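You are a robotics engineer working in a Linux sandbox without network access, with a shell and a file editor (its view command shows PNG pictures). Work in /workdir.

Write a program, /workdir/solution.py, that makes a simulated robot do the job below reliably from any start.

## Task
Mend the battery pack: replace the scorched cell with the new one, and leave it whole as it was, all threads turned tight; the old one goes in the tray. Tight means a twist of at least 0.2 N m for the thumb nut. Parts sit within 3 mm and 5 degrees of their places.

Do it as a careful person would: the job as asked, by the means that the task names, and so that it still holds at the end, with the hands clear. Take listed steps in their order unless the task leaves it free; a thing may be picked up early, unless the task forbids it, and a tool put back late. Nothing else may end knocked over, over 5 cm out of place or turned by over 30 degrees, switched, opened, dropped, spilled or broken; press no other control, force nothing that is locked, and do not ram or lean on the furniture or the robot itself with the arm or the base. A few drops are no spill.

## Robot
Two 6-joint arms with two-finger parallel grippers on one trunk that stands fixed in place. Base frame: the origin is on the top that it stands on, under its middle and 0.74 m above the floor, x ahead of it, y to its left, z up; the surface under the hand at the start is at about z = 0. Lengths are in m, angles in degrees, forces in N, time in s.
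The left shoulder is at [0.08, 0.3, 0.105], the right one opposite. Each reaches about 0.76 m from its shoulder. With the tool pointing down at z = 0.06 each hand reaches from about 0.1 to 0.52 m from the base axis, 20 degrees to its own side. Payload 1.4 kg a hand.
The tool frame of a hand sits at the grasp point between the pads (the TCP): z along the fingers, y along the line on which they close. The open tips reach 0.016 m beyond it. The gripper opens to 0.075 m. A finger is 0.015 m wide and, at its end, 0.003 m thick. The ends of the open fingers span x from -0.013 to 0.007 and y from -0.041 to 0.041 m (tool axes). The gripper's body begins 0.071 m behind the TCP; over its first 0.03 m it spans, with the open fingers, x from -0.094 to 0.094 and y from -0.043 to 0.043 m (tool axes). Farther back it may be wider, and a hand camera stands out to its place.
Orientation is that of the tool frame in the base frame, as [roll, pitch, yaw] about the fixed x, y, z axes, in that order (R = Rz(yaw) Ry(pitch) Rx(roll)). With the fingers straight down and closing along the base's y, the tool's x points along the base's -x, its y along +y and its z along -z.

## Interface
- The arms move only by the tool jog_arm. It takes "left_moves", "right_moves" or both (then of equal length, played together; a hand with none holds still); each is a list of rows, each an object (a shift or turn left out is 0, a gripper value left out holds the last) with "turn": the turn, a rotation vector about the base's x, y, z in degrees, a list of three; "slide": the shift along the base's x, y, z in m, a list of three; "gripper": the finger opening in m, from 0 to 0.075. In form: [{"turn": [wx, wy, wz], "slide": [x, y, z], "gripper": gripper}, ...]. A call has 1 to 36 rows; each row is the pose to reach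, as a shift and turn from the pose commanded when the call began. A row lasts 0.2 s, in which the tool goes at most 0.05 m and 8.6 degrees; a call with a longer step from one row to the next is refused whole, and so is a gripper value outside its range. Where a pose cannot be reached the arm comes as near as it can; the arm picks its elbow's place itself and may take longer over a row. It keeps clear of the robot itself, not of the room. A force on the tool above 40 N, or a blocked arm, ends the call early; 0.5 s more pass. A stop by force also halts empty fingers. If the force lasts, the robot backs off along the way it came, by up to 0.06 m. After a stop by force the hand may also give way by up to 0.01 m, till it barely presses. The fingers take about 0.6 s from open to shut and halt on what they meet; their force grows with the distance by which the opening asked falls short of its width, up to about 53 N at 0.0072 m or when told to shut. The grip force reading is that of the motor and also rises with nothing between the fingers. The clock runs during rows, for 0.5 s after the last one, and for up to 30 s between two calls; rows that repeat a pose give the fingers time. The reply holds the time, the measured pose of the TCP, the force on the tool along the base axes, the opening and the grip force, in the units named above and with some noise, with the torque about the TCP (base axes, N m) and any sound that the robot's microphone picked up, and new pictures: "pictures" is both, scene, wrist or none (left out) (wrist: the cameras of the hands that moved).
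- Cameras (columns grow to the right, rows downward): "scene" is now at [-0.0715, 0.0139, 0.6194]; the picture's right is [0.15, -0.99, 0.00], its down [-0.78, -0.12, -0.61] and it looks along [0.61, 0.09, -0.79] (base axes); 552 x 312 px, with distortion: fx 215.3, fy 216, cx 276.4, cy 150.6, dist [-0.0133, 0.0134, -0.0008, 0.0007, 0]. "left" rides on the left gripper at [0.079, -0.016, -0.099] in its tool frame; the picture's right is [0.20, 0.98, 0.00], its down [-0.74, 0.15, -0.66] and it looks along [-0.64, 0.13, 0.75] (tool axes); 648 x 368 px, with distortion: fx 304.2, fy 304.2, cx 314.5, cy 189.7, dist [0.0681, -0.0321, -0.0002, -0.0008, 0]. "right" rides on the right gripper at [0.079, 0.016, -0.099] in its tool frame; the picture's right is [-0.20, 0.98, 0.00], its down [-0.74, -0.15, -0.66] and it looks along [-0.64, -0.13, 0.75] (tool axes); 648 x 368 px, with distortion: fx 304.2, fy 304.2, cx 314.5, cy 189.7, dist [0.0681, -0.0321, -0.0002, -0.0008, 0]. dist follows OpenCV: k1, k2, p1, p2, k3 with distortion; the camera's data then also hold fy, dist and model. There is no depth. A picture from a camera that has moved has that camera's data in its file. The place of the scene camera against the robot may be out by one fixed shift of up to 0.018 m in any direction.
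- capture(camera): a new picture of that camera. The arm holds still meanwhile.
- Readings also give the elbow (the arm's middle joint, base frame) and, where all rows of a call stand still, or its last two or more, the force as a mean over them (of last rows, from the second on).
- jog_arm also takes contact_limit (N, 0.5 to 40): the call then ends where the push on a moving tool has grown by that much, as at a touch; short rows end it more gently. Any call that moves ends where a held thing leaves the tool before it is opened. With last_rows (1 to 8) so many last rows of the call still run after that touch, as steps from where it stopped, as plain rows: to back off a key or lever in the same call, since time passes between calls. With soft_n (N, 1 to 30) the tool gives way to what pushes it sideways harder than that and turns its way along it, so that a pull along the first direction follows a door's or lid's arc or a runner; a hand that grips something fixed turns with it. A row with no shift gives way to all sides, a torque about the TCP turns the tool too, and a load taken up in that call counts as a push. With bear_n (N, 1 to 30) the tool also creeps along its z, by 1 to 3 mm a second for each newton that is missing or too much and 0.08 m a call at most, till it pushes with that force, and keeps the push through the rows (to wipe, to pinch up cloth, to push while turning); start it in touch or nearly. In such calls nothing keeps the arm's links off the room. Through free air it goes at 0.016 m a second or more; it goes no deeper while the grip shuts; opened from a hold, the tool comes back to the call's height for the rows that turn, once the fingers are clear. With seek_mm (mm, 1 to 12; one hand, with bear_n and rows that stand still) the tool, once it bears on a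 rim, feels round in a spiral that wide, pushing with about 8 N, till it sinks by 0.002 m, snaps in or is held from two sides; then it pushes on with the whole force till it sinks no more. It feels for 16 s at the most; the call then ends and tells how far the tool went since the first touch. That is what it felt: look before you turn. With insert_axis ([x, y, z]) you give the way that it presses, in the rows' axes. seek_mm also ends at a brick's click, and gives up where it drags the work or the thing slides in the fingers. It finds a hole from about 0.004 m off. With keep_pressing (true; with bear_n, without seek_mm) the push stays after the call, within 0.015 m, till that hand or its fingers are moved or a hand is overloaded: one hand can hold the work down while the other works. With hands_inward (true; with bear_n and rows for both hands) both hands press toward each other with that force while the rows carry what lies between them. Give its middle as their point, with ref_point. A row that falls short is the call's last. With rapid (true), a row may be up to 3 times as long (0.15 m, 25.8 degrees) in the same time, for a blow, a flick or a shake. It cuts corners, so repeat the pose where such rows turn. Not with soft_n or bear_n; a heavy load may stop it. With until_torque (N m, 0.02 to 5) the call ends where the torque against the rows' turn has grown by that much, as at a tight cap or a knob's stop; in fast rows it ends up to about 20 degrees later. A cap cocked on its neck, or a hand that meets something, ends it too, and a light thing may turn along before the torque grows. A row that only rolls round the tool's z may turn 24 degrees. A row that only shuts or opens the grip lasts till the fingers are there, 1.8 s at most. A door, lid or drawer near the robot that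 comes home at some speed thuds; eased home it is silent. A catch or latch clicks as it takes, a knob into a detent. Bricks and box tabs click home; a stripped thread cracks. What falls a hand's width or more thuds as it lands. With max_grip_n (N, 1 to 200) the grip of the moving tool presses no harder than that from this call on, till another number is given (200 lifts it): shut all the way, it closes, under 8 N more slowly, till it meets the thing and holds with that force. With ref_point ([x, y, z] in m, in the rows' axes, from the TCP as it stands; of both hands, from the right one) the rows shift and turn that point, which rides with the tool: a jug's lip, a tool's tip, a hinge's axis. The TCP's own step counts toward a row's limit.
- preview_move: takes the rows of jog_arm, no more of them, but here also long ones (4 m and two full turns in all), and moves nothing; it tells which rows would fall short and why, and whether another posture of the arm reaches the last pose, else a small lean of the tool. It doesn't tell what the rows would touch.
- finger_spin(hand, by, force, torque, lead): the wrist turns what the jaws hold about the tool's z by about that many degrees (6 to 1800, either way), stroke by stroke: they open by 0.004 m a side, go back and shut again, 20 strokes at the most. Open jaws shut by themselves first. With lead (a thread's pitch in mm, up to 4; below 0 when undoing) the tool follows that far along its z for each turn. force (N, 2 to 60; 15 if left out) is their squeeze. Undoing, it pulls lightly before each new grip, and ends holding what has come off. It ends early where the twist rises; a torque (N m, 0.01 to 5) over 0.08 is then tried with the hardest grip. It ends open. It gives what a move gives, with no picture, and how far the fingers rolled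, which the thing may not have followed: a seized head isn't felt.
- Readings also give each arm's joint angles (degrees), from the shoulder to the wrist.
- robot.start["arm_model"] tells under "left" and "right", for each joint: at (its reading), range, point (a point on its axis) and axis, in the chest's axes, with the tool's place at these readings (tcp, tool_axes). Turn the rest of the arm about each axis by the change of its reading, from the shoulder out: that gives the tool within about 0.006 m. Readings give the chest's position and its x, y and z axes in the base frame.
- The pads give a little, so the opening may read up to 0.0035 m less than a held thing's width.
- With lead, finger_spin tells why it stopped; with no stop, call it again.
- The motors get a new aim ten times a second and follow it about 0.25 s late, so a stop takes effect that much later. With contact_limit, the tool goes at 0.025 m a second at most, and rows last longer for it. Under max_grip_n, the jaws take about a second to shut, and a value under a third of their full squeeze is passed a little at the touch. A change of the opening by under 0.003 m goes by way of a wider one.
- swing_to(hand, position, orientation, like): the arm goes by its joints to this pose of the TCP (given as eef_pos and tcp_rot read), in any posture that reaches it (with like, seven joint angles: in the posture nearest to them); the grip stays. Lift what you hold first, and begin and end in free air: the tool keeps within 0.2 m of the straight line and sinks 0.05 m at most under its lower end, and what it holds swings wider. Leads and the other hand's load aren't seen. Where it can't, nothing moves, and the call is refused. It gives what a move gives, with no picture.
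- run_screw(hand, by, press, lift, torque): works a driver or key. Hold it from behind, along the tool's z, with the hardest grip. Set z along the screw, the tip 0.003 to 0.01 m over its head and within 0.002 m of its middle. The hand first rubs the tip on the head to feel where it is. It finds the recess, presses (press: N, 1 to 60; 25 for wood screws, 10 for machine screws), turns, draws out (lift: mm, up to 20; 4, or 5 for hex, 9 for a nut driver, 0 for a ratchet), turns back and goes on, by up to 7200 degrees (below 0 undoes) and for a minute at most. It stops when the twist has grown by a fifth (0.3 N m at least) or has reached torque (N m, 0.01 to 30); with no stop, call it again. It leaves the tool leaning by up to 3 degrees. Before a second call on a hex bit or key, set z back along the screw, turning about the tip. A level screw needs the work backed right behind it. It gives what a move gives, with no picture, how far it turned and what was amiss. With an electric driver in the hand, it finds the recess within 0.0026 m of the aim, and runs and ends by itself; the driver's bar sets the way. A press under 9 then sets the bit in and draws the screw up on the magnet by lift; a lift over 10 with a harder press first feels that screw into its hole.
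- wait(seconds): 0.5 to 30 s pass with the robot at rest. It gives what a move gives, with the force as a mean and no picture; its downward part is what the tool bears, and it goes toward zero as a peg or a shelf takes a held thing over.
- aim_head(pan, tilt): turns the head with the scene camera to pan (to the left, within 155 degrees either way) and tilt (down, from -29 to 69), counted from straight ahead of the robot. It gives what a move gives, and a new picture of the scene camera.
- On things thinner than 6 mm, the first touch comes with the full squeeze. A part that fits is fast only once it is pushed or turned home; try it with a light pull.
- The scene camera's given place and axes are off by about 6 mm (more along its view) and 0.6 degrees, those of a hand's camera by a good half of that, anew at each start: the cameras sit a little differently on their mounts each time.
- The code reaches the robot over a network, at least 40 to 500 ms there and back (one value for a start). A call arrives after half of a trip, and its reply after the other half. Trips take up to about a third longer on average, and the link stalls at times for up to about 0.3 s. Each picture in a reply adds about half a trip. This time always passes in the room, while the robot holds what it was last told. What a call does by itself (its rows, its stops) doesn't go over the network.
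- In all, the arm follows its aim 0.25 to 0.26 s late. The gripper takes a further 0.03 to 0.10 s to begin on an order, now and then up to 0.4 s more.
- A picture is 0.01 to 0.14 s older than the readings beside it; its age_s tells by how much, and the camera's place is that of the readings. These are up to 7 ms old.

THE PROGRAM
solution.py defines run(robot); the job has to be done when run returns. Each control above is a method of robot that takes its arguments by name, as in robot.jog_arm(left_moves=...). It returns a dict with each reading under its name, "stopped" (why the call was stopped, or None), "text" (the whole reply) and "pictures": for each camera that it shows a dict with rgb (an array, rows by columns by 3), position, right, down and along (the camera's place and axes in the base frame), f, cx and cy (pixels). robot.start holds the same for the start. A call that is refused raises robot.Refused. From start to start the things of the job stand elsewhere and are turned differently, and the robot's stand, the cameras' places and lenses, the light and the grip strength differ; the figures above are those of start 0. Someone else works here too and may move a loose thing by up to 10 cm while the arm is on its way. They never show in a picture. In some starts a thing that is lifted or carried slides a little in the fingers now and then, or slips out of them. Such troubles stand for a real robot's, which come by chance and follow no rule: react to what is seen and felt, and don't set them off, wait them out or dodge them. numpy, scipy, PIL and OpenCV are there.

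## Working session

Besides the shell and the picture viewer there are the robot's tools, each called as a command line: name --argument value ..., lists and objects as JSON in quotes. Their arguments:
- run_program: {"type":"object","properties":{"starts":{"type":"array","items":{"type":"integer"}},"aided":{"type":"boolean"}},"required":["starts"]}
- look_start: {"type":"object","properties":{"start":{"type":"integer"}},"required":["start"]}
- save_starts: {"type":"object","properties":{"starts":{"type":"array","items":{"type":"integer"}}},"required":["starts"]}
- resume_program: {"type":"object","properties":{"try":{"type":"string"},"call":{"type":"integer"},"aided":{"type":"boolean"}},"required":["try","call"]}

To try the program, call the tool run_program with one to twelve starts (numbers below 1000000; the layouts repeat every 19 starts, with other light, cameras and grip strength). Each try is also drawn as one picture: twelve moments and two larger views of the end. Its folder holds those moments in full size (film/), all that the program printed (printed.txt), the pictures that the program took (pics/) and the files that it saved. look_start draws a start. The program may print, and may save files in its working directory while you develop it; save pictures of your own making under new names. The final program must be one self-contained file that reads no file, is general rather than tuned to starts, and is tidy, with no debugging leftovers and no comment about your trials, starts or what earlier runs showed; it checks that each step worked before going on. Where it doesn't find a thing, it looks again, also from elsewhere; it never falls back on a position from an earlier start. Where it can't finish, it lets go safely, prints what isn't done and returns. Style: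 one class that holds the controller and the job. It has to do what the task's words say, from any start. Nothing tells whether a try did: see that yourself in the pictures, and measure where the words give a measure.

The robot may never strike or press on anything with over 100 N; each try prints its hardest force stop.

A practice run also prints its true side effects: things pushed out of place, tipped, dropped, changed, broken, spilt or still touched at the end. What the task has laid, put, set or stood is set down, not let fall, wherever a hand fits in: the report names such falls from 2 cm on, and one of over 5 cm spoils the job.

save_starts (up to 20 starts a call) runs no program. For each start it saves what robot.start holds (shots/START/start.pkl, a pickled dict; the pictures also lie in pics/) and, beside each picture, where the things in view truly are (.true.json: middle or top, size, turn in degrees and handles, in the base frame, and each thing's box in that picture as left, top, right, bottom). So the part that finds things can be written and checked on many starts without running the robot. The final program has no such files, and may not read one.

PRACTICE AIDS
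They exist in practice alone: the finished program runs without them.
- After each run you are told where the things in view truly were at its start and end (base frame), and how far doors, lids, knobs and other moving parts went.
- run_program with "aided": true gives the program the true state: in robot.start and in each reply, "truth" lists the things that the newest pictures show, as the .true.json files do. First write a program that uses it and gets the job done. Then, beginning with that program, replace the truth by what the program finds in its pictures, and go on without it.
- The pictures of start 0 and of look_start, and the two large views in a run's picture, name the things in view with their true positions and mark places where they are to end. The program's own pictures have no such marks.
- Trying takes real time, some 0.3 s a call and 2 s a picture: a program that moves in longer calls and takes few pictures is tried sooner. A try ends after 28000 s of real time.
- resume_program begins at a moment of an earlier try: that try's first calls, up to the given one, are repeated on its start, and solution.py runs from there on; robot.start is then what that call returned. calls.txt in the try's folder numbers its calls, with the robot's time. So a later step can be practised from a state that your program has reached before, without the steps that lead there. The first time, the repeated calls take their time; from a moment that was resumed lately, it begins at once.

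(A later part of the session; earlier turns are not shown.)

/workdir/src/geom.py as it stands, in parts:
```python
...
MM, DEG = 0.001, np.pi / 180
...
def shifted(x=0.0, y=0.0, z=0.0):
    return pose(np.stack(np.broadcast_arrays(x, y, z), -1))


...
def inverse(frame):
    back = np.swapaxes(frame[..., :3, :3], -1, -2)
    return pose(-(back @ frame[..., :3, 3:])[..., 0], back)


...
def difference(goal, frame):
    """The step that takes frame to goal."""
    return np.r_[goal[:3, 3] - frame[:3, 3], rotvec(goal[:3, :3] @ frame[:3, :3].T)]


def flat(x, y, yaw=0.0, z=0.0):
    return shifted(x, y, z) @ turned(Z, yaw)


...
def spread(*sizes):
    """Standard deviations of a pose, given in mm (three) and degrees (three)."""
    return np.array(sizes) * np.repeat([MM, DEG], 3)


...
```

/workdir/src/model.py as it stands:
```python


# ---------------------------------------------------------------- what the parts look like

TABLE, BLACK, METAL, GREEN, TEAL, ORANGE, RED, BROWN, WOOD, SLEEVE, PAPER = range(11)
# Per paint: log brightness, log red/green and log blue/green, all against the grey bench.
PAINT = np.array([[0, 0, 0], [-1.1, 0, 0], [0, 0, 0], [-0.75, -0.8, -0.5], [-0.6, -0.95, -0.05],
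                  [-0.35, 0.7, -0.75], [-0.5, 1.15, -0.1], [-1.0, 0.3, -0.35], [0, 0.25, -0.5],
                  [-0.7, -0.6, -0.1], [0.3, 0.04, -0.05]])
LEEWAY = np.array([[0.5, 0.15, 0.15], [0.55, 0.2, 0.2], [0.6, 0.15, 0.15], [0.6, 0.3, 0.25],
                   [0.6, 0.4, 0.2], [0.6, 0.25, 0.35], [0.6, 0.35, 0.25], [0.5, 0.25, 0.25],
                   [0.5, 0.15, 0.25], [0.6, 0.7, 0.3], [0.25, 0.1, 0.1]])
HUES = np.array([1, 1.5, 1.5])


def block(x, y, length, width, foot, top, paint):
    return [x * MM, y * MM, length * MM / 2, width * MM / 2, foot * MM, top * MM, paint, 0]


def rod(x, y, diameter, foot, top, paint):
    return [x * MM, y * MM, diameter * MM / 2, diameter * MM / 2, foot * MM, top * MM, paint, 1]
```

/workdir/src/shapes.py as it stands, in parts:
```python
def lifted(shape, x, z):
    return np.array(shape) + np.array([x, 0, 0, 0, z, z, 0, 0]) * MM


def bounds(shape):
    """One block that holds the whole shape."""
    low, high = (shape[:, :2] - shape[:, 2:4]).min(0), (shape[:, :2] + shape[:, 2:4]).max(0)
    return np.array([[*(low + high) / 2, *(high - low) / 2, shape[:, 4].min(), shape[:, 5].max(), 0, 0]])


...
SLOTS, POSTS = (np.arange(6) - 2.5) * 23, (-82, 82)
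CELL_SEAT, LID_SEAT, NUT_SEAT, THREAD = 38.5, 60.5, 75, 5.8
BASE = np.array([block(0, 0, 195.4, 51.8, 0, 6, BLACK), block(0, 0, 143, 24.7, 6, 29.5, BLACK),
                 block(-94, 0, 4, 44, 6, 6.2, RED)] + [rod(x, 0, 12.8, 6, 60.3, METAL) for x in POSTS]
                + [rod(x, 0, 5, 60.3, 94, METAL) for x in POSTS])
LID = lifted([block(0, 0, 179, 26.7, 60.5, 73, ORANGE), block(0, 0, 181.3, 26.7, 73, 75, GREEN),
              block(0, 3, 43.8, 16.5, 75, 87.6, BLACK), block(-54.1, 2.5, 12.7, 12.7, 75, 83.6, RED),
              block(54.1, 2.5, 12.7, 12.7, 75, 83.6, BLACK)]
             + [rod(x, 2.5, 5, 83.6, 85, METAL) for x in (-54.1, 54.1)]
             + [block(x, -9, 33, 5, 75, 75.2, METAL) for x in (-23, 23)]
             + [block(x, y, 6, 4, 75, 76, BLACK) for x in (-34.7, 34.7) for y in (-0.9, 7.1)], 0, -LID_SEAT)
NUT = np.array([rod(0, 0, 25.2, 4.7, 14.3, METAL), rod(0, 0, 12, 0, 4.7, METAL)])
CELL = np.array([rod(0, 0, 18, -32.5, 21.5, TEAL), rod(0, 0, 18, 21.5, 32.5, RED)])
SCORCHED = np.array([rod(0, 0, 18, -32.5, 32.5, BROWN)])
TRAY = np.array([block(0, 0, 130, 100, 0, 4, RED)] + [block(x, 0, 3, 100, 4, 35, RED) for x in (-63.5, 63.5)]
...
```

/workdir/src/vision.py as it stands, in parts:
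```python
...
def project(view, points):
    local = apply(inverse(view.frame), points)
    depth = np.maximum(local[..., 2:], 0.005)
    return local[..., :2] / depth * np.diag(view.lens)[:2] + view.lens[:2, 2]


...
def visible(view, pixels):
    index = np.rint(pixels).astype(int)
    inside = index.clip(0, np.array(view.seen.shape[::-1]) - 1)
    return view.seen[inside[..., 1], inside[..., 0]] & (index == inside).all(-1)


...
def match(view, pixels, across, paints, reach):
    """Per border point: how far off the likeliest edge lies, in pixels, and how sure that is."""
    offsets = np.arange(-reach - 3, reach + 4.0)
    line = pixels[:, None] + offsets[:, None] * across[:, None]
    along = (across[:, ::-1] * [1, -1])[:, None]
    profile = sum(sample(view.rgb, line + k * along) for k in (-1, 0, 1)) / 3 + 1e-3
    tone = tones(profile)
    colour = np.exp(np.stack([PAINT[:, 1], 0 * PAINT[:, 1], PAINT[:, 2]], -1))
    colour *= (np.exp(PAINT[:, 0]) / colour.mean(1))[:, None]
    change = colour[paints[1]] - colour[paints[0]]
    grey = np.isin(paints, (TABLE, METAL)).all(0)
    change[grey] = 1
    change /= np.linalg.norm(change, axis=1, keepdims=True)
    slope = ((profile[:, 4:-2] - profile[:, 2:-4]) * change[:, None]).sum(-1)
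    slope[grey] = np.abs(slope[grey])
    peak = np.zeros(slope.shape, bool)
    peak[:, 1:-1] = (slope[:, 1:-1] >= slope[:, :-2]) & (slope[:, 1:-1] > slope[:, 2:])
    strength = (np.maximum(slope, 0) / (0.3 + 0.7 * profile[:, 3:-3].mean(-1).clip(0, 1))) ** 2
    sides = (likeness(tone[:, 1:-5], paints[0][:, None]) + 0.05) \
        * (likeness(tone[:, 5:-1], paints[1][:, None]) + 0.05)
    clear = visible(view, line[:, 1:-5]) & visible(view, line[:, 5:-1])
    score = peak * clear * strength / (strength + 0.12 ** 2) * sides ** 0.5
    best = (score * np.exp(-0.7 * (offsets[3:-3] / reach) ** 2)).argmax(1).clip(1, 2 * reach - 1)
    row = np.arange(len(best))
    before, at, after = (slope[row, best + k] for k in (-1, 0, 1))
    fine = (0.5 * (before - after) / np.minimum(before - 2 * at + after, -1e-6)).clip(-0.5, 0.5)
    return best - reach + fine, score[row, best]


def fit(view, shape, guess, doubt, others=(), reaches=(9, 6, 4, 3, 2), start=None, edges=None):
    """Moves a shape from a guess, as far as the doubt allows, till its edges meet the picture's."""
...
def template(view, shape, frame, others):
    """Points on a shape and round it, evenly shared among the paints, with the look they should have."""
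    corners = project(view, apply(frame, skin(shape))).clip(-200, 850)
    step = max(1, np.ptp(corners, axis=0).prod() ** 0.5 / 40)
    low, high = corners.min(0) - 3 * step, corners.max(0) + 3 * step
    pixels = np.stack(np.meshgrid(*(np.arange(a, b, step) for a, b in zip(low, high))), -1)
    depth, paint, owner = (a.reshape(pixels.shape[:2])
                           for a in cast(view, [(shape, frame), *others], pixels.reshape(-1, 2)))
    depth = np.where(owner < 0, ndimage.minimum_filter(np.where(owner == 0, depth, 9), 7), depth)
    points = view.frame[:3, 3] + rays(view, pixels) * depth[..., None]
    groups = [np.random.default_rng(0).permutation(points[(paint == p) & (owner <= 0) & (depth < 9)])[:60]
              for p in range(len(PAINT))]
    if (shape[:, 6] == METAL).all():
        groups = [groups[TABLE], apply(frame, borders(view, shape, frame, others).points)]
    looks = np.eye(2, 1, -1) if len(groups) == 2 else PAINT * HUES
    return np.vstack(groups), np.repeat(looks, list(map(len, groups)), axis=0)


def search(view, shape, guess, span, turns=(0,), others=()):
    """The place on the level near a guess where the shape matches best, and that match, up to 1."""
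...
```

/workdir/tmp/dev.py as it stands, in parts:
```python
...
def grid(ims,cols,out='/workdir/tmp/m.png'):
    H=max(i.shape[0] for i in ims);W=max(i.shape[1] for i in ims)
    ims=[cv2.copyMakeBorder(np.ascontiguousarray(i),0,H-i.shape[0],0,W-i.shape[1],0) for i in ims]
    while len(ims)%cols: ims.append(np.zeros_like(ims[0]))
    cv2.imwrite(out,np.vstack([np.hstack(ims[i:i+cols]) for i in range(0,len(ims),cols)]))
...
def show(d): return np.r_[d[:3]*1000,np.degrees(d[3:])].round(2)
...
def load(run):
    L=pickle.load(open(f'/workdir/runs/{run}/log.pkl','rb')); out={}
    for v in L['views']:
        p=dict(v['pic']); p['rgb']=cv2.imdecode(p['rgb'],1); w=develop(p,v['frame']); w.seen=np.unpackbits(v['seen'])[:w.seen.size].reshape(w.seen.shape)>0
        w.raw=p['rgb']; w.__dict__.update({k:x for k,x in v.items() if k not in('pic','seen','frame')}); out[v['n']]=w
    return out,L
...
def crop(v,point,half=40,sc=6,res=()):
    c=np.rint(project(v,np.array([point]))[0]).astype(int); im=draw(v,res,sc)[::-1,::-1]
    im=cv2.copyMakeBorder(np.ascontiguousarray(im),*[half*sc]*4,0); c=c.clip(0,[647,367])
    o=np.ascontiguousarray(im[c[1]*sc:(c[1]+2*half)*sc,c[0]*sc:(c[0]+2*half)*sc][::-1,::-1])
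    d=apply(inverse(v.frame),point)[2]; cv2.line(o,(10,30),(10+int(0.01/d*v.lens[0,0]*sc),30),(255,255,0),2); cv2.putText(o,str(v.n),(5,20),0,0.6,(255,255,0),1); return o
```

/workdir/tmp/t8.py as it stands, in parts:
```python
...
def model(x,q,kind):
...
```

```bash
cd /workdir; python3 - <<'E'
p='src/model.py'; s=open(p).read()
s=s.replace("SLEEVE, PAPER = range(11)","SLEEVE, PAPER, MIRROR = range(12)").replace("[0.3, 0.04, -0.05]])","[0.3, 0.04, -0.05], [-0.2, 0, 0]])").replace("[0.25, 0.1, 0.1]])","[0.25, 0.1, 0.1], [0.8, 0.15, 0.15]])")
open(p,'w').write(s)
p='src/shapes.py'; s=open(p).read()
s=s.replace("rod(x, 0, 5, 60.3, 94, METAL)","rod(x, 0, 5.8, 60.3, 93.5, METAL)")
s=s.replace("NUT = np.array([rod(0, 0, 25.2, 4.7, 14.3, METAL), rod(0, 0, 12, 0, 4.7, METAL)])","NUT = np.array([rod(0, 0, 25.2, 4.7, 14.2, METAL), rod(0, 0, 12, 0, 4.7, METAL),\n                rod(0, 0, 25.2, 14.2, 14.3, MIRROR), rod(0, 0, 6.8, 14.3, 14.4, BLACK)])")
s=s.replace("rod(0, 0, 18, 21.5, 32.5, RED)])","rod(0, 0, 18, 21.5, 32.5, RED),\n                 rod(0, 0, 14, -32.6, -32.5, MIRROR), rod(0, 0, 8, 32.5, 33, MIRROR)])")
s=s.replace("rod(0, 0, 18, -32.5, 32.5, BROWN)])","rod(0, 0, 18, -32.5, 32.5, BROWN), rod(0, 0, 14, -32.6, -32.5, MIRROR)])")
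s=s.replace('''def bounds(''','''def upended(shape):
    return shape[:, [0, 1, 2, 3, 5, 4, 6, 7]] * [1, 1, 1, 1, -1, -1, 1, 1]


def bounds(''')
open(p,'w').write(s)
p='src/vision.py'; s=open(p).read()
s=s.replace("(shape[:, 6] == METAL).all()","shape[0, 6] == METAL").replace("np.isin(paints, (TABLE, METAL))","np.isin(paints, (TABLE, METAL, MIRROR))")
open(p,'w').write(s)
E
cat > tmp/t12.py <<'E'
exec(open('/workdir/tmp/dev.py').read())
def packshape(v):
    f=dict(v.fitted); f['base']=BASE
    for k,x in enumerate(SLOTS):
        c=SCORCHED if k==3 else CELL; f['cell %d'%k]=lifted(upended(c) if k%2 else c,x,CELL_SEAT+(0 if 'lid' in f else 1))
    for k in (0,1):
        if 'nut %d'%k in f: f['nut %d'%k]=lifted(NUT,POSTS[k],f['nut %d'%k][1,4]*1000)
    return np.vstack(list(f.values()))
if __name__=='__main__':
  ims=[]
  for run in ('010_start16','010_start10'):
    V,L=load(run)
    for n,v in V.items():
        if v.pack is None: continue
        pk=[(packshape(v),v.pack)]; held=[(v.held.shape,v.frame@inverse(v.mount)@v.held.frame)] if v.held else []
        for t in v.truth or []:
            if 'centre' not in t: continue
            c=np.array(t['centre']); F=None
            if t['name']=='thumb nut' and c[2]<0.02: F,sh=flat(*c[:2]),NUT
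            if t['name']=='cell' and c[2]<0.035: F,sh=shifted(*c[:2],0.0325),CELL
            if t['name']=='cell spacer' and c[2]<0.02: F,sh=flat(*c[:2],t['yaw']*DEG),LID
            if F is None or not visible(v,project(v,c[None]))[0] or (sh is CELL and 8<n<85): continue
            G=shifted(0.006,-0.005)@F; t0=time.time()
            g,sc=search(v,sh,G,0.015,[0] if sh is not LID else np.arange(-8,9,4)*DEG,pk+held)
            f=fit(v,sh,g,spread(8,8,1.5,0.7,0.7,4),pk+held,reaches=(5,4,3,2))
            print(run[-2:],n,t['name'],'dist %.0f'%(np.linalg.norm(c-v.frame[:3,3])*1000),'search %.2f'%sc,show(difference(g,F))[:2],'fit %.2f'%f.support,f.count,show(difference(f.frame,F)),'%.2fs'%(time.time()-t0))
            if sh is NUT or len(ims)%3==0: ims.append(crop(v,c,40,3,[f]))
  grid(ims[:48],8)
E
python3 tmp/t12.py
```

```text
16 1 cell dist 237 search 0.86 [11.48 -1.87] fit 0.94 92 [13.53 -1.07 -1.49 -0.46 -1.49  0.  ] 0.10s
16 3 cell dist 290 search 0.90 [12.77 -2.1 ] fit 1.00 81 [13.43 -2.16  0.17  0.05 -0.17  0.  ] 0.07s
16 5 cell dist 271 search 0.87 [ 2.42 -9.47] fit 0.97 87 [ 2.95 -8.11 -1.05  0.29 -0.03 -0.01] 0.07s
16 7 cell dist 239 search 0.87 [ 1.98 -3.39] fit 0.99 100 [ 2.66 -3.72 -1.24  0.19 -0.09 -0.01] 0.08s
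16 46 thumb nut dist 158 search 0.43 [0.64 2.5 ] fit 0.85 115 [ 0.7   3.29 -2.04 -0.54  0.14 -0.  ] 0.09s
16 89 thumb nut dist 159 search 0.36 [ 1.09 -0.63] fit 0.74 99 [ 0.39 -1.73 -2.57  0.28 -0.25 -0.11] 0.09s
16 92 cell dist 255 search 0.87 [0.09 0.91] fit 1.00 96 [ 1.99  2.34 -1.87  0.35 -0.01 -0.01] 0.06s
16 92 thumb nut dist 284 search 0.37 [ 9.74 -9.68] fit 0.47 41 [ 9.09 -8.62 -0.22 -0.08 -0.12  0.  ] 0.06s
16 94 cell dist 234 search 0.86 [-0.2  -0.35] fit 0.95 96 [ 2.5   2.22 -2.18  0.19  0.1  -0.  ] 0.07s
16 94 thumb nut dist 263 search 0.36 [  9.45 -11.04] fit 0.45 43 [10.16 -9.69 -0.51  0.06 -0.13 -0.  ] 0.07s
16 97 cell dist 231 search 0.86 [ 0.63 -0.4 ] fit 0.98 99 [ 3.25  2.33 -1.7   0.24  0.18 -0.01] 0.08s
16 97 thumb nut dist 260 search 0.38 [  6.   -10.12] fit 0.38 36 [  8.56 -10.95  -0.14   0.02   0.19  -0.01] 0.09s
16 99 cell dist 238 search 0.90 [2.05 0.52] fit 0.99 101 [ 3.51  1.8  -1.16  0.22  0.24 -0.01] 0.08s
16 99 thumb nut dist 268 search 0.35 [ 9.53 -8.53] fit 0.50 48 [10.23 -9.2   0.35  0.07 -0.07  0.  ] 0.08s
16 101 cell dist 243 search 0.87 [1.97 3.05] fit 0.97 95 [ 3.54  4.67 -1.19  0.14 -0.04 -0.  ] 0.07s
16 101 thumb nut dist 273 search 0.34 [ 16.79 -13.1 ] fit 0.35 33 [ 16.1  -14.16   0.08   0.08   0.06   0.  ] 0.08s
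16 103 cell dist 251 search 0.87 [ 1.01 -0.01] fit 0.98 97 [ 1.95  1.98 -1.59  0.23 -0.06 -0.  ] 0.08s
16 103 thumb nut dist 281 search 0.35 [0.44 1.49] fit 0.87 75 [ 0.31  1.48 -0.34 -0.2  -0.25  0.  ] 0.07s
16 105 cell dist 259 search 0.88 [0.86 1.  ] fit 0.99 92 [ 2.25  2.39 -1.52  0.22 -0.08 -0.  ] 0.08s
16 105 thumb nut dist 289 search 0.33 [0.28 0.72] fit 0.85 73 [-0.11  2.06 -0.78 -0.27 -0.22  0.01] 0.07s
16 110 cell spacer dist 146 search 0.61 [-0.1   0.59] fit 0.69 346 [ 0.52 -0.6  -1.61 -0.21 -0.1   0.21] 0.35s
16 110 thumb nut dist 169 search 0.45 [ 2.48 10.23] fit 0.35 47 [ 3.16 10.79 -0.27  0.03  0.12 -0.  ] 0.07s
16 112 cell dist 286 search 0.84 [-0.65  1.65] fit 0.99 84 [ 1.38  2.25 -1.33  0.04 -0.15  0.  ] 0.05s
16 112 cell spacer dist 315 search 0.75 [0.67 2.46] fit 0.97 185 [-0.47  2.21  0.03 -0.24  0.32  0.57] 0.18s
16 112 thumb nut dist 307 search 0.41 [-9.7 12.8] fit 0.48 40 [-10.12  11.91   0.01   0.05   0.04  -0.  ] 0.05s
16 114 cell spacer dist 296 search 0.86 [-0.03 -0.98] fit 0.87 234 [-0.48 -1.03  0.55  0.12  0.15  0.12] 0.23s
16 116 cell dist 234 search 0.86 [0.59 2.73] fit 0.96 101 [ 1.67  3.75 -2.08  0.49  0.07 -0.01] 0.06s
16 116 thumb nut dist 290 search 0.38 [ 9.82 -8.82] fit 0.56 39 [10.88 -6.53 -0.2  -0.12 -0.14 -0.  ] 0.05s
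16 118 cell spacer dist 297 search 0.75 [-0.05  1.05] fit 0.79 272 [ 0.56 -0.2  -0.9  -0.    0.29  0.12] 0.24s
16 118 thumb nut dist 319 search 0.44 [-0.49 12.32] fit 0.56 35 [-3.97 15.7  -0.21 -0.01  0.02  0.  ] 0.04s
16 121 cell dist 233 search 0.84 [1.39 1.15] fit 0.94 67 [ 1.59  1.68 -0.74  0.17 -0.02 -0.  ] 0.05s
16 121 thumb nut dist 320 search 0.40 [-0.29  0.25] fit 0.92 72 [ 0.02  1.21 -0.5  -0.15 -0.23  0.  ] 0.05s
10 1 cell dist 256 search 0.86 [0.95 0.05] fit 0.51 51 [ 1.63  1.   -0.6  -0.1  -0.29 -0.03] 0.08s
10 3 cell dist 291 search 0.68 [13.74 14.35] fit 1.00 81 [13.84 17.76  0.81  0.23 -0.3   0.  ] 0.07s
10 5 cell dist 272 search 0.91 [1.52 8.44] fit 1.00 88 [ 2.05  8.68 -0.59  0.06 -0.2   0.  ] 0.07s
10 7 cell dist 273 search 0.56 [1.41 0.51] fit 0.97 36 [ 2.43 -0.48 -0.14  0.16 -0.07  0.  ] 0.05s
10 46 thumb nut dist 164 search 0.39 [3.74 0.09] fit 0.87 117 [ 4.58  0.59 -1.6  -0.08  0.23  0.01] 0.09s
10 87 thumb nut dist 161 search 0.39 [ 1.49 -2.18] fit 0.93 125 [ 3.14 -2.84 -3.54  0.32  1.05  0.09] 0.09s
10 89 cell dist 242 search 0.87 [-1.29 -0.14] fit 0.91 92 [ 1.25  0.15 -2.19 -0.1  -0.18  0.01] 0.07s
10 91 cell dist 220 search 0.88 [ 0.83 -2.05] fit 0.95 105 [ 3.77 -1.81 -2.31 -0.16  0.11 -0.01] 0.07s
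10 95 cell dist 217 search 0.90 [ 0.89 -1.35] fit 0.89 98 [ 3.55 -1.36 -2.27  0.01  0.09 -0.01] 0.09s
10 97 cell dist 224 search 0.88 [ 3.74 -1.99] fit 0.96 101 [ 5.03 -2.15 -0.83 -0.46  0.14  0.  ] 0.07s
10 99 cell dist 231 search 0.88 [ 2.91 -1.14] fit 0.88 91 [ 4.63 -1.14 -1.48 -0.19  0.   -0.  ] 0.07s
10 101 cell dist 238 search 0.90 [ 0.43 -1.02] fit 0.96 97 [ 2.53 -1.13 -1.98 -0.2  -0.04 -0.  ] 0.07s
10 103 cell dist 246 search 0.88 [-0.58 -0.89] fit 0.90 88 [ 1.22 -1.14 -1.86 -0.18 -0.13  0.  ] 0.07s
10 108 cell spacer dist 152 search 0.48 [-0.33 -0.25] fit 0.84 309 [-0.14 -1.01 -1.31 -0.1   0.25  0.13] 0.34s
10 108 thumb nut dist 245 search 0.32 [ 17.75 -13.39] fit 0.00 0 [ 17.75 -13.39   0.     0.     0.     0.  ] 0.03s
10 110 cell dist 282 search 0.87 [-0.58 -1.24] fit 1.00 85 [ 1.14  0.09 -1.15  0.12 -0.07 -0.  ] 0.05s
10 110 thumb nut dist 321 search 0.35 [-9.27  8.09] fit 0.54 44 [-9.63  9.44  0.14  0.09 -0.    0.  ] 0.05s
10 112 cell spacer dist 297 search 0.75 [ 1.01 -3.01] fit 0.94 205 [ 0.93 -1.7   0.11  0.24  0.15 -0.25] 0.21s
10 112 thumb nut dist 319 search 0.34 [-2.66 10.16] fit 0.54 43 [-3.96 12.51  0.03 -0.14  0.    0.  ] 0.05s
10 114 cell dist 262 search 0.89 [ 2.54 -0.68] fit 0.98 90 [ 3.84  0.48 -1.43  0.1  -0.06 -0.  ] 0.05s
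10 114 thumb nut dist 306 search 0.36 [ 12.03 -12.04] fit 0.54 39 [ 12.93 -10.7   -0.01  -0.08  -0.02  -0.  ] 0.05s
10 116 cell spacer dist 312 search 0.68 [ 0.76 -1.86] fit 0.96 218 [ 1.15 -0.92 -0.25  0.02  0.09 -0.25] 0.21s
10 116 thumb nut dist 332 search 0.36 [-0.75 11.88] fit 0.51 34 [-2.88 14.55  0.35 -0.2  -0.15  0.  ] 0.05s
10 119 cell dist 232 search 0.86 [ 2.19 -1.95] fit 0.96 99 [ 3.24 -0.59 -1.55 -0.08 -0.11  0.01] 0.06s
10 119 thumb nut dist 345 search 0.34 [ 19.54 -11.77] fit 0.49 28 [ 17.66 -11.76   0.22   0.05   0.05  -0.  ] 0.04s
```

View /workdir/tmp/m.png

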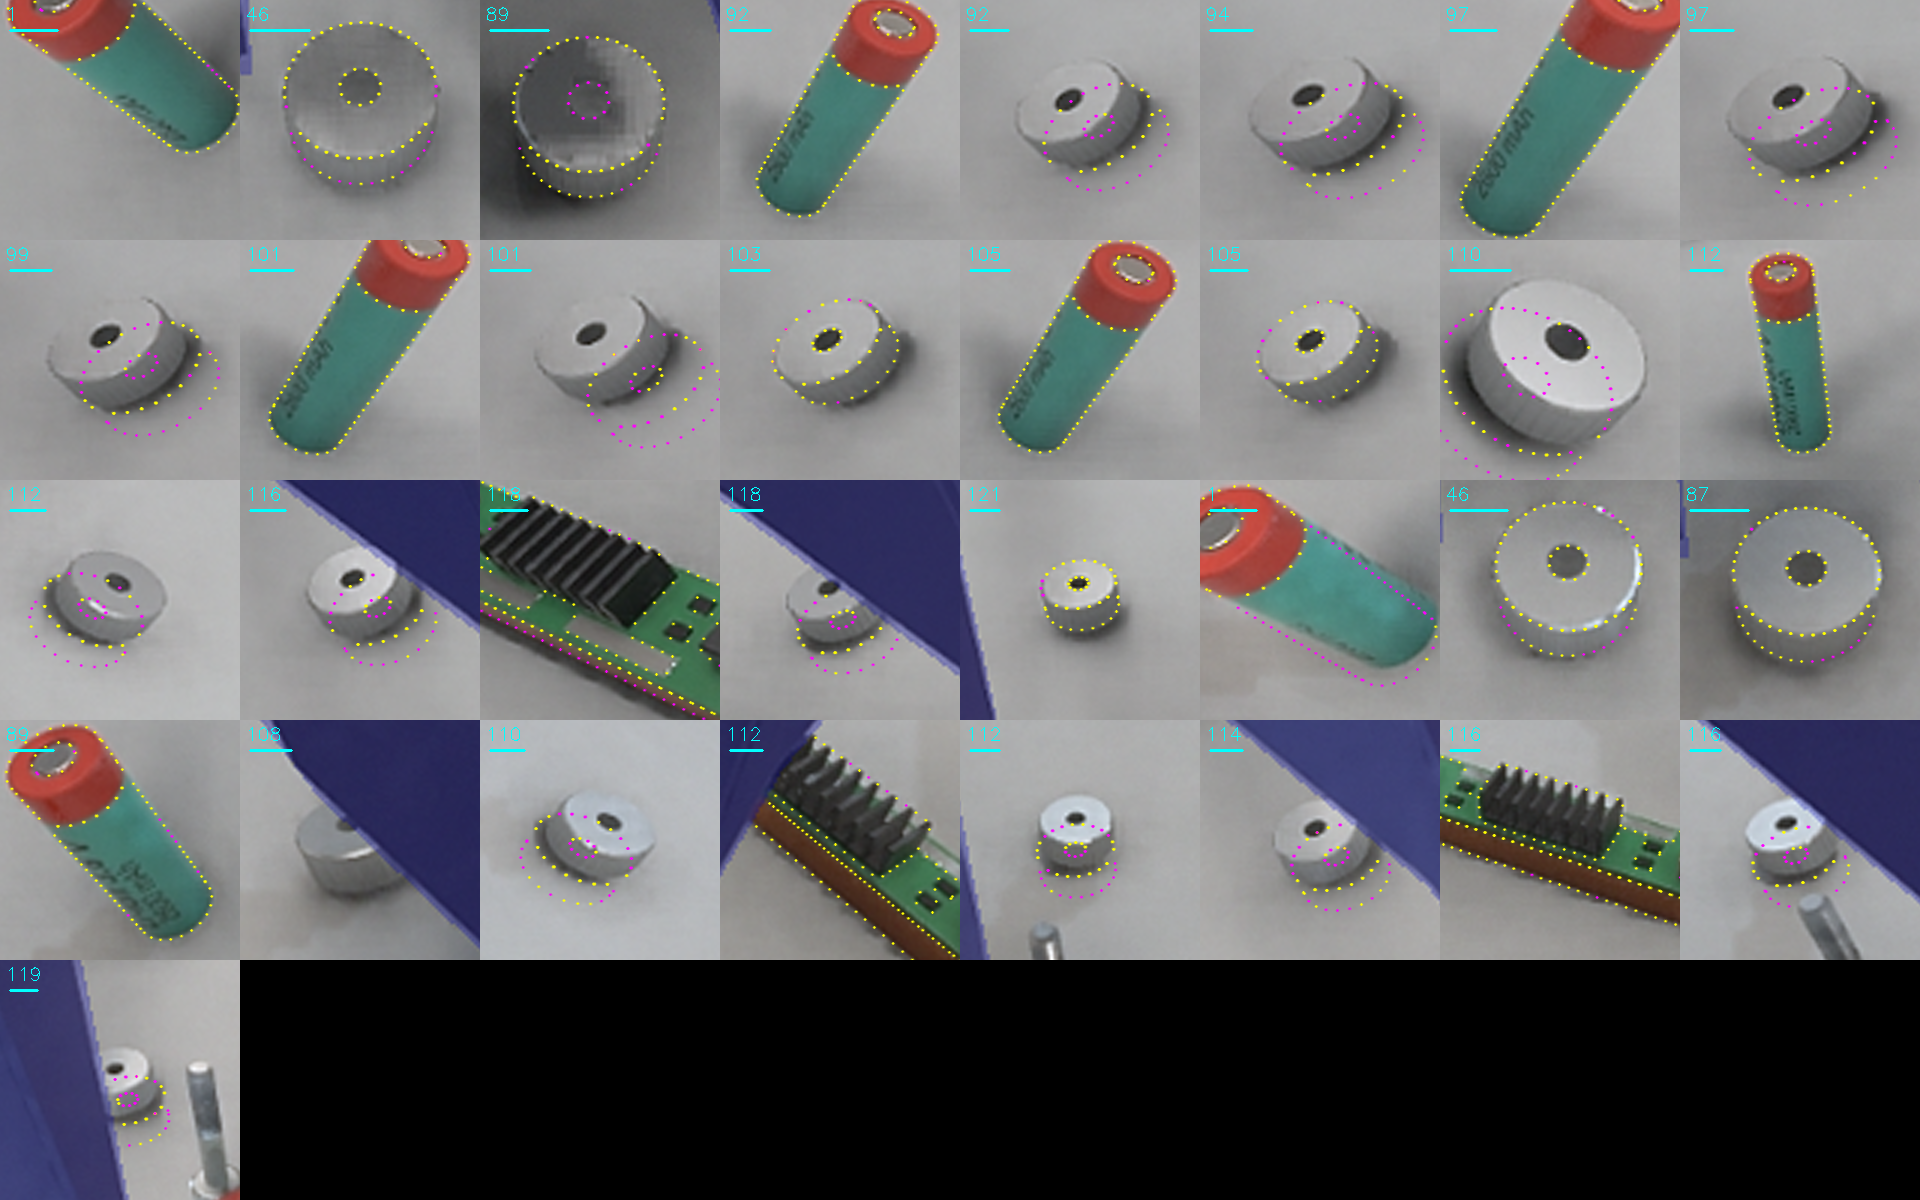

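```bash
cd /workdir; ls; wc -l src/*.py; cat src/geom.py src/kin.py
```

```text
pics
runs
shots
solution.py
src
start0
tmp
  293 src/ctrl.py
   51 src/devbase.py
   77 src/geom.py
   76 src/job.py
   57 src/kin.py
   21 src/model.py
   76 src/shapes.py
  280 src/vision.py
  931 total
import cv2
import numpy as np
from scipy import ndimage
from scipy.spatial.transform import Rotation
from types import SimpleNamespace as Record

MM, DEG = 0.001, np.pi / 180
X, Y, Z = np.eye(3)


# ---------------------------------------------------------------- rigid motions

def rotation(vector):
    return cv2.Rodrigues(np.asarray(vector, float))[0]


def rotvec(matrix):
    return Rotation.from_matrix(matrix[:3, :3]).as_rotvec()


def pose(place=(0, 0, 0), turn=np.eye(3)):
    """A frame, or a whole array of them."""
    place = np.asarray(place)
    result = np.zeros(np.broadcast_shapes(place.shape[:-1], turn.shape[:-2]) + (4, 4))
    result[..., :3, :3], result[..., :3, 3], result[..., 3, 3] = turn, place, 1
    return result


def shifted(x=0.0, y=0.0, z=0.0):
    return pose(np.stack(np.broadcast_arrays(x, y, z), -1))


def turned(axis, angle):
    cross = np.cross(np.eye(3), axis)
    angle = np.asarray(angle)[..., None, None]
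    return pose(turn=np.eye(3) + np.sin(angle) * cross + (1 - np.cos(angle)) * cross @ cross)


def inverse(frame):
    back = np.swapaxes(frame[..., :3, :3], -1, -2)
    return pose(-(back @ frame[..., :3, 3:])[..., 0], back)


def apply(frame, points):
    return np.asarray(points) @ frame[:3, :3].T + frame[:3, 3]


def nudged(frame, step):
    """The frame shifted by step[:3] and turned about its own origin by step[3:]."""
    return pose(frame[:3, 3] + step[:3], rotation(step[3:]) @ frame[:3, :3])


def raised(frame, height):
    return shifted(z=height) @ frame


def difference(goal, frame):
    """The step that takes frame to goal."""
    return np.r_[goal[:3, 3] - frame[:3, 3], rotvec(goal[:3, :3] @ frame[:3, :3].T)]


def flat(x, y, yaw=0.0, z=0.0):
    return shifted(x, y, z) @ turned(Z, yaw)


def heading(frame):
    return np.arctan2(frame[..., 1, 0], frame[..., 0, 0])


def spread(*sizes):
    """Standard deviations of a pose, given in mm (three) and degrees (three)."""
    return np.array(sizes) * np.repeat([MM, DEG], 3)


def combine(*values):
    """Every combination of these values, as one flat array for each."""
    return [grid.ravel() for grid in np.meshgrid(*values, indexing="ij")]


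# ---------------------------------------------------------------- the arm's geometry

SHOULDER, UPPER_ARM, FOREARM, WRIST = 0.02, 0.264, np.array([0.245, 0, 0.06]), 0.0706
HAND = np.array([0.044, 0, 0.1697])
LIMITS = np.radians([[-145, -85, 8, -85.5, -85, -114], [145, 115, 170, 85.5, 85, 114]])
FRICTION = np.radians([0.28, 0.5, 0.65, 0.38, 0.15, 0.3])
PLAY = np.radians([0.5, 0.25, 0.25, 0.3, 0.35, 0.45])


def links(foot, joints):
    """The frames of the six links and of the tool."""
    frames = [pose(foot)]
    for place, axis, angle in zip(
            (0 * X, SHOULDER * X, UPPER_ARM * Z, FOREARM, WRIST * X, 0 * X), (Z, Y, Y, Y, Z, X),
            np.moveaxis(joints - [0, 0, np.pi / 2, 0, 0, 0], -1, 0)):
        frames.append(frames[-1] @ pose(place) @ turned(axis, angle))
    return frames[1:] + [frames[-1] @ turned(Y, np.pi / 2) @ pose(HAND)]


def forward(foot, joints):
    return links(foot, joints)[-1]


def levers(foot, joints, point):
    """How each joint shifts (upper rows) and turns (lower rows) a point that rides with the tool."""
    frames = np.array(links(foot, joints)[:6])
    axes = frames[range(6), :3, [2, 1, 1, 1, 2, 0]]
    return np.vstack([np.cross(axes, point - frames[:, :3, 3]).T, axes.T])


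def backward(foot, tool):
    """The joint angles for tool frames; NaN beyond the arm's length."""
    x, y, z = np.moveaxis(tool[..., :3, 3] - tool[..., :3, :3] @ HAND - foot, -1, 0)
    turn = np.arctan2(y, x)
    rest = turned(Z, -turn) @ tool @ turned(Y, -np.pi / 2)
    pitch = np.arctan2(-rest[..., 2, 0], rest[..., 0, 0])
    out, up = np.hypot(x, y) - SHOULDER - WRIST * np.cos(pitch), z + WRIST * np.sin(pitch)
    lower = np.linalg.norm(FOREARM)
    cosine = (out ** 2 + up ** 2 - UPPER_ARM ** 2 - lower ** 2) / (2 * UPPER_ARM * lower)
    bend = np.arccos(np.where(abs(cosine) < 1, cosine, np.nan))
    shoulder = np.arctan2(out, up) - np.arctan2(lower * np.sin(bend), UPPER_ARM + lower * np.cos(bend))
    elbow = bend + np.arctan2(FOREARM[2], FOREARM[0])
    return np.stack([turn, shoulder, elbow, pitch - shoulder - elbow + np.pi / 2,
                     np.arcsin(rest[..., 1, 0].clip(-1, 1)),
                     np.arctan2(-rest[..., 1, 2], rest[..., 1, 1])], -1)


def slack(joints):
    """How far the joints are from their nearest end, in degrees."""
    return np.nan_to_num(np.minimum(joints - LIMITS[0], LIMITS[1] - joints).min(-1) / DEG, nan=-99)


def downward(yaw, lean=0.0):
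    """A tool frame, fingers down, whose camera looks along yaw; lean swings the fingers that way."""
    return turned(Z, yaw) @ turned(Y, np.pi - np.asarray(lean))
```

```bash
cd /workdir; cat src/model.py src/shapes.py
```

```text
# ---------------------------------------------------------------- what the parts look like

TABLE, BLACK, METAL, GREEN, TEAL, ORANGE, RED, BROWN, WOOD, SLEEVE, PAPER, MIRROR = range(12)
# Per paint: log brightness, log red/green and log blue/green, all against the grey bench.
PAINT = np.array([[0, 0, 0], [-1.1, 0, 0], [0, 0, 0], [-0.75, -0.8, -0.5], [-0.6, -0.95, -0.05],
                  [-0.35, 0.7, -0.75], [-0.5, 1.15, -0.1], [-1.0, 0.3, -0.35], [0, 0.25, -0.5],
                  [-0.7, -0.6, -0.1], [0.3, 0.04, -0.05], [-0.2, 0, 0]])
LEEWAY = np.array([[0.5, 0.15, 0.15], [0.55, 0.2, 0.2], [0.6, 0.15, 0.15], [0.6, 0.3, 0.25],
                   [0.6, 0.4, 0.2], [0.6, 0.25, 0.35], [0.6, 0.35, 0.25], [0.5, 0.25, 0.25],
                   [0.5, 0.15, 0.25], [0.6, 0.7, 0.3], [0.25, 0.1, 0.1], [0.8, 0.15, 0.15]])
HUES = np.array([1, 1.5, 1.5])


def block(x, y, length, width, foot, top, paint):
    return [x * MM, y * MM, length * MM / 2, width * MM / 2, foot * MM, top * MM, paint, 0]


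def rod(x, y, diameter, foot, top, paint):
    return [x * MM, y * MM, diameter * MM / 2, diameter * MM / 2, foot * MM, top * MM, paint, 1]


def lifted(shape, x, z):
    return np.array(shape) + np.array([x, 0, 0, 0, z, z, 0, 0]) * MM


def upended(shape):
    return shape[:, [0, 1, 2, 3, 5, 4, 6, 7]] * [1, 1, 1, 1, -1, -1, 1, 1]


def bounds(shape):
    """One block that holds the whole shape."""
    low, high = (shape[:, :2] - shape[:, 2:4]).min(0), (shape[:, :2] + shape[:, 2:4]).max(0)
    return np.array([[*(low + high) / 2, *(high - low) / 2, shape[:, 4].min(), shape[:, 5].max(), 0, 0]])


def distance(shape, points):
    """How far points lie outside a shape; negative inside."""
    nearest = np.inf
    for x, y, a, b, foot, top, _, is_round in shape:
        u, v, w = np.abs(points[..., 0] - x), np.abs(points[..., 1] - y), points[..., 2]
        gaps = ([np.hypot(u, v) - a] if is_round else [u - a, v - b]) + [np.maximum(foot - w, w - top)]
        gaps = np.array(gaps)
        nearest = np.minimum(nearest, np.linalg.norm(gaps.clip(0), axis=0) + gaps.max(0).clip(None, 0))
    return nearest


def skin(shape):
    """Points spread over the block that holds a shape."""
    x, y, a, b, foot, top = bounds(shape)[0, :6]
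    spans = [np.linspace(low, high, int((high - low) / 0.03) + 2)
             for low, high in ((x - a, x + a), (y - b, y + b), (foot, top))]
    return np.stack(combine(*spans), -1)


def scatter(frames, points):
    """The points as each of many frames holds them."""
    return points @ np.swapaxes(frames[..., :3, :3], -1, -2) + frames[..., None, :3, 3]


# The pack's frame: origin on the bench under its middle, x from the red end on. Sizes in mm.
SLOTS, POSTS = (np.arange(6) - 2.5) * 23, (-82, 82)
CELL_SEAT, LID_SEAT, NUT_SEAT, THREAD = 38.5, 60.5, 75, 5.8
BASE = np.array([block(0, 0, 195.4, 51.8, 0, 6, BLACK), block(0, 0, 143, 24.7, 6, 29.5, BLACK),
                 block(-94, 0, 4, 44, 6, 6.2, RED)] + [rod(x, 0, 12.8, 6, 60.3, METAL) for x in POSTS]
                + [rod(x, 0, 5.8, 60.3, 93.5, METAL) for x in POSTS])
LID = lifted([block(0, 0, 179, 26.7, 60.5, 73, ORANGE), block(0, 0, 181.3, 26.7, 73, 75, GREEN),
              block(0, 3, 43.8, 16.5, 75, 87.6, BLACK), block(-54.1, 2.5, 12.7, 12.7, 75, 83.6, RED),
              block(54.1, 2.5, 12.7, 12.7, 75, 83.6, BLACK)]
             + [rod(x, 2.5, 5, 83.6, 85, METAL) for x in (-54.1, 54.1)]
             + [block(x, -9, 33, 5, 75, 75.2, METAL) for x in (-23, 23)]
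             + [block(x, y, 6, 4, 75, 76, BLACK) for x in (-34.7, 34.7) for y in (-0.9, 7.1)], 0, -LID_SEAT)
NUT = np.array([rod(0, 0, 25.2, 4.7, 14.2, METAL), rod(0, 0, 12, 0, 4.7, METAL),
                rod(0, 0, 25.2, 14.2, 14.3, MIRROR), rod(0, 0, 6.8, 14.3, 14.4, BLACK)])
CELL = np.array([rod(0, 0, 18, -32.5, 21.5, TEAL), rod(0, 0, 18, 21.5, 32.5, RED),
                 rod(0, 0, 14, -32.6, -32.5, MIRROR), rod(0, 0, 8, 32.5, 33, MIRROR)])
SCORCHED = np.array([rod(0, 0, 18, -32.5, 32.5, BROWN), rod(0, 0, 14, -32.6, -32.5, MIRROR)])
TRAY = np.array([block(0, 0, 130, 100, 0, 4, RED)] + [block(x, 0, 3, 100, 4, 35, RED) for x in (-63.5, 63.5)]
                + [block(0, y, 130, 3, 4, 35, RED) for y in (-48.5, 48.5)])
HOLDER = np.array([block(0, 0, 224, 56, 0, 4, WOOD), block(0, 0, 216, 32, 4, 24, WOOD)])
LEAFLET = np.array([block(0, 148, 420, 297, -4, 0, PAPER)] + [block(*print_, 0, 0.1, BLACK) for print_ in (
    (-28, 70, 112, 44), (122, 67, 132, 34), (-149, 184, 80, 14), (-48, 210, 54, 22))]
                   + [block(55, 212, 74, 14, 0, 0.1, ORANGE)])
LEANING = turned(X, 63 * DEG)

# A finger's outline in the tool's frame, y counted outward from its pad, and the hand's bulk.
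FINGER = np.array([[-39.6, 1.35, -23.7], [-6.1, -0.55, 13], [7.6, 0.2, 16], [6.25, 2.6, 15.8],
                   [6.35, 7.45, -11.85], [6.6, 24, -51.8]]) * MM
FINGER_ROOT = np.array([[-85, 4, -70], [-85, 26, -70], [7, 4, -63], [7, 26, -63]]) * MM
CARRIAGE = np.array([[x, y, z] for x in (10, -40) for y in (-24, 38) for z in (-64, -70)]) * MM
HULL = np.array(
    [[x, y * half, z] for z, back, front, half, count in (
        (16, -6, 7, 22, 2), (0, -18, 7, 24, 3), (-16, -33, 7, 28, 3), (-34, -50, 7, 36, 4),
        (-52, -70, 7, 45, 5), (-71, -94, 10, 47, 5), (-85, 95, 95, 40, 1), (-104, -90, 112, 45, 7),
        (-135, -85, 85, 40, 5), (-170, -85, -5, 40, 2), (-205, -85, -5, 40, 2))
     for x in np.linspace(back, front, count) for y in (-1, 0, 1)]) * MM
```

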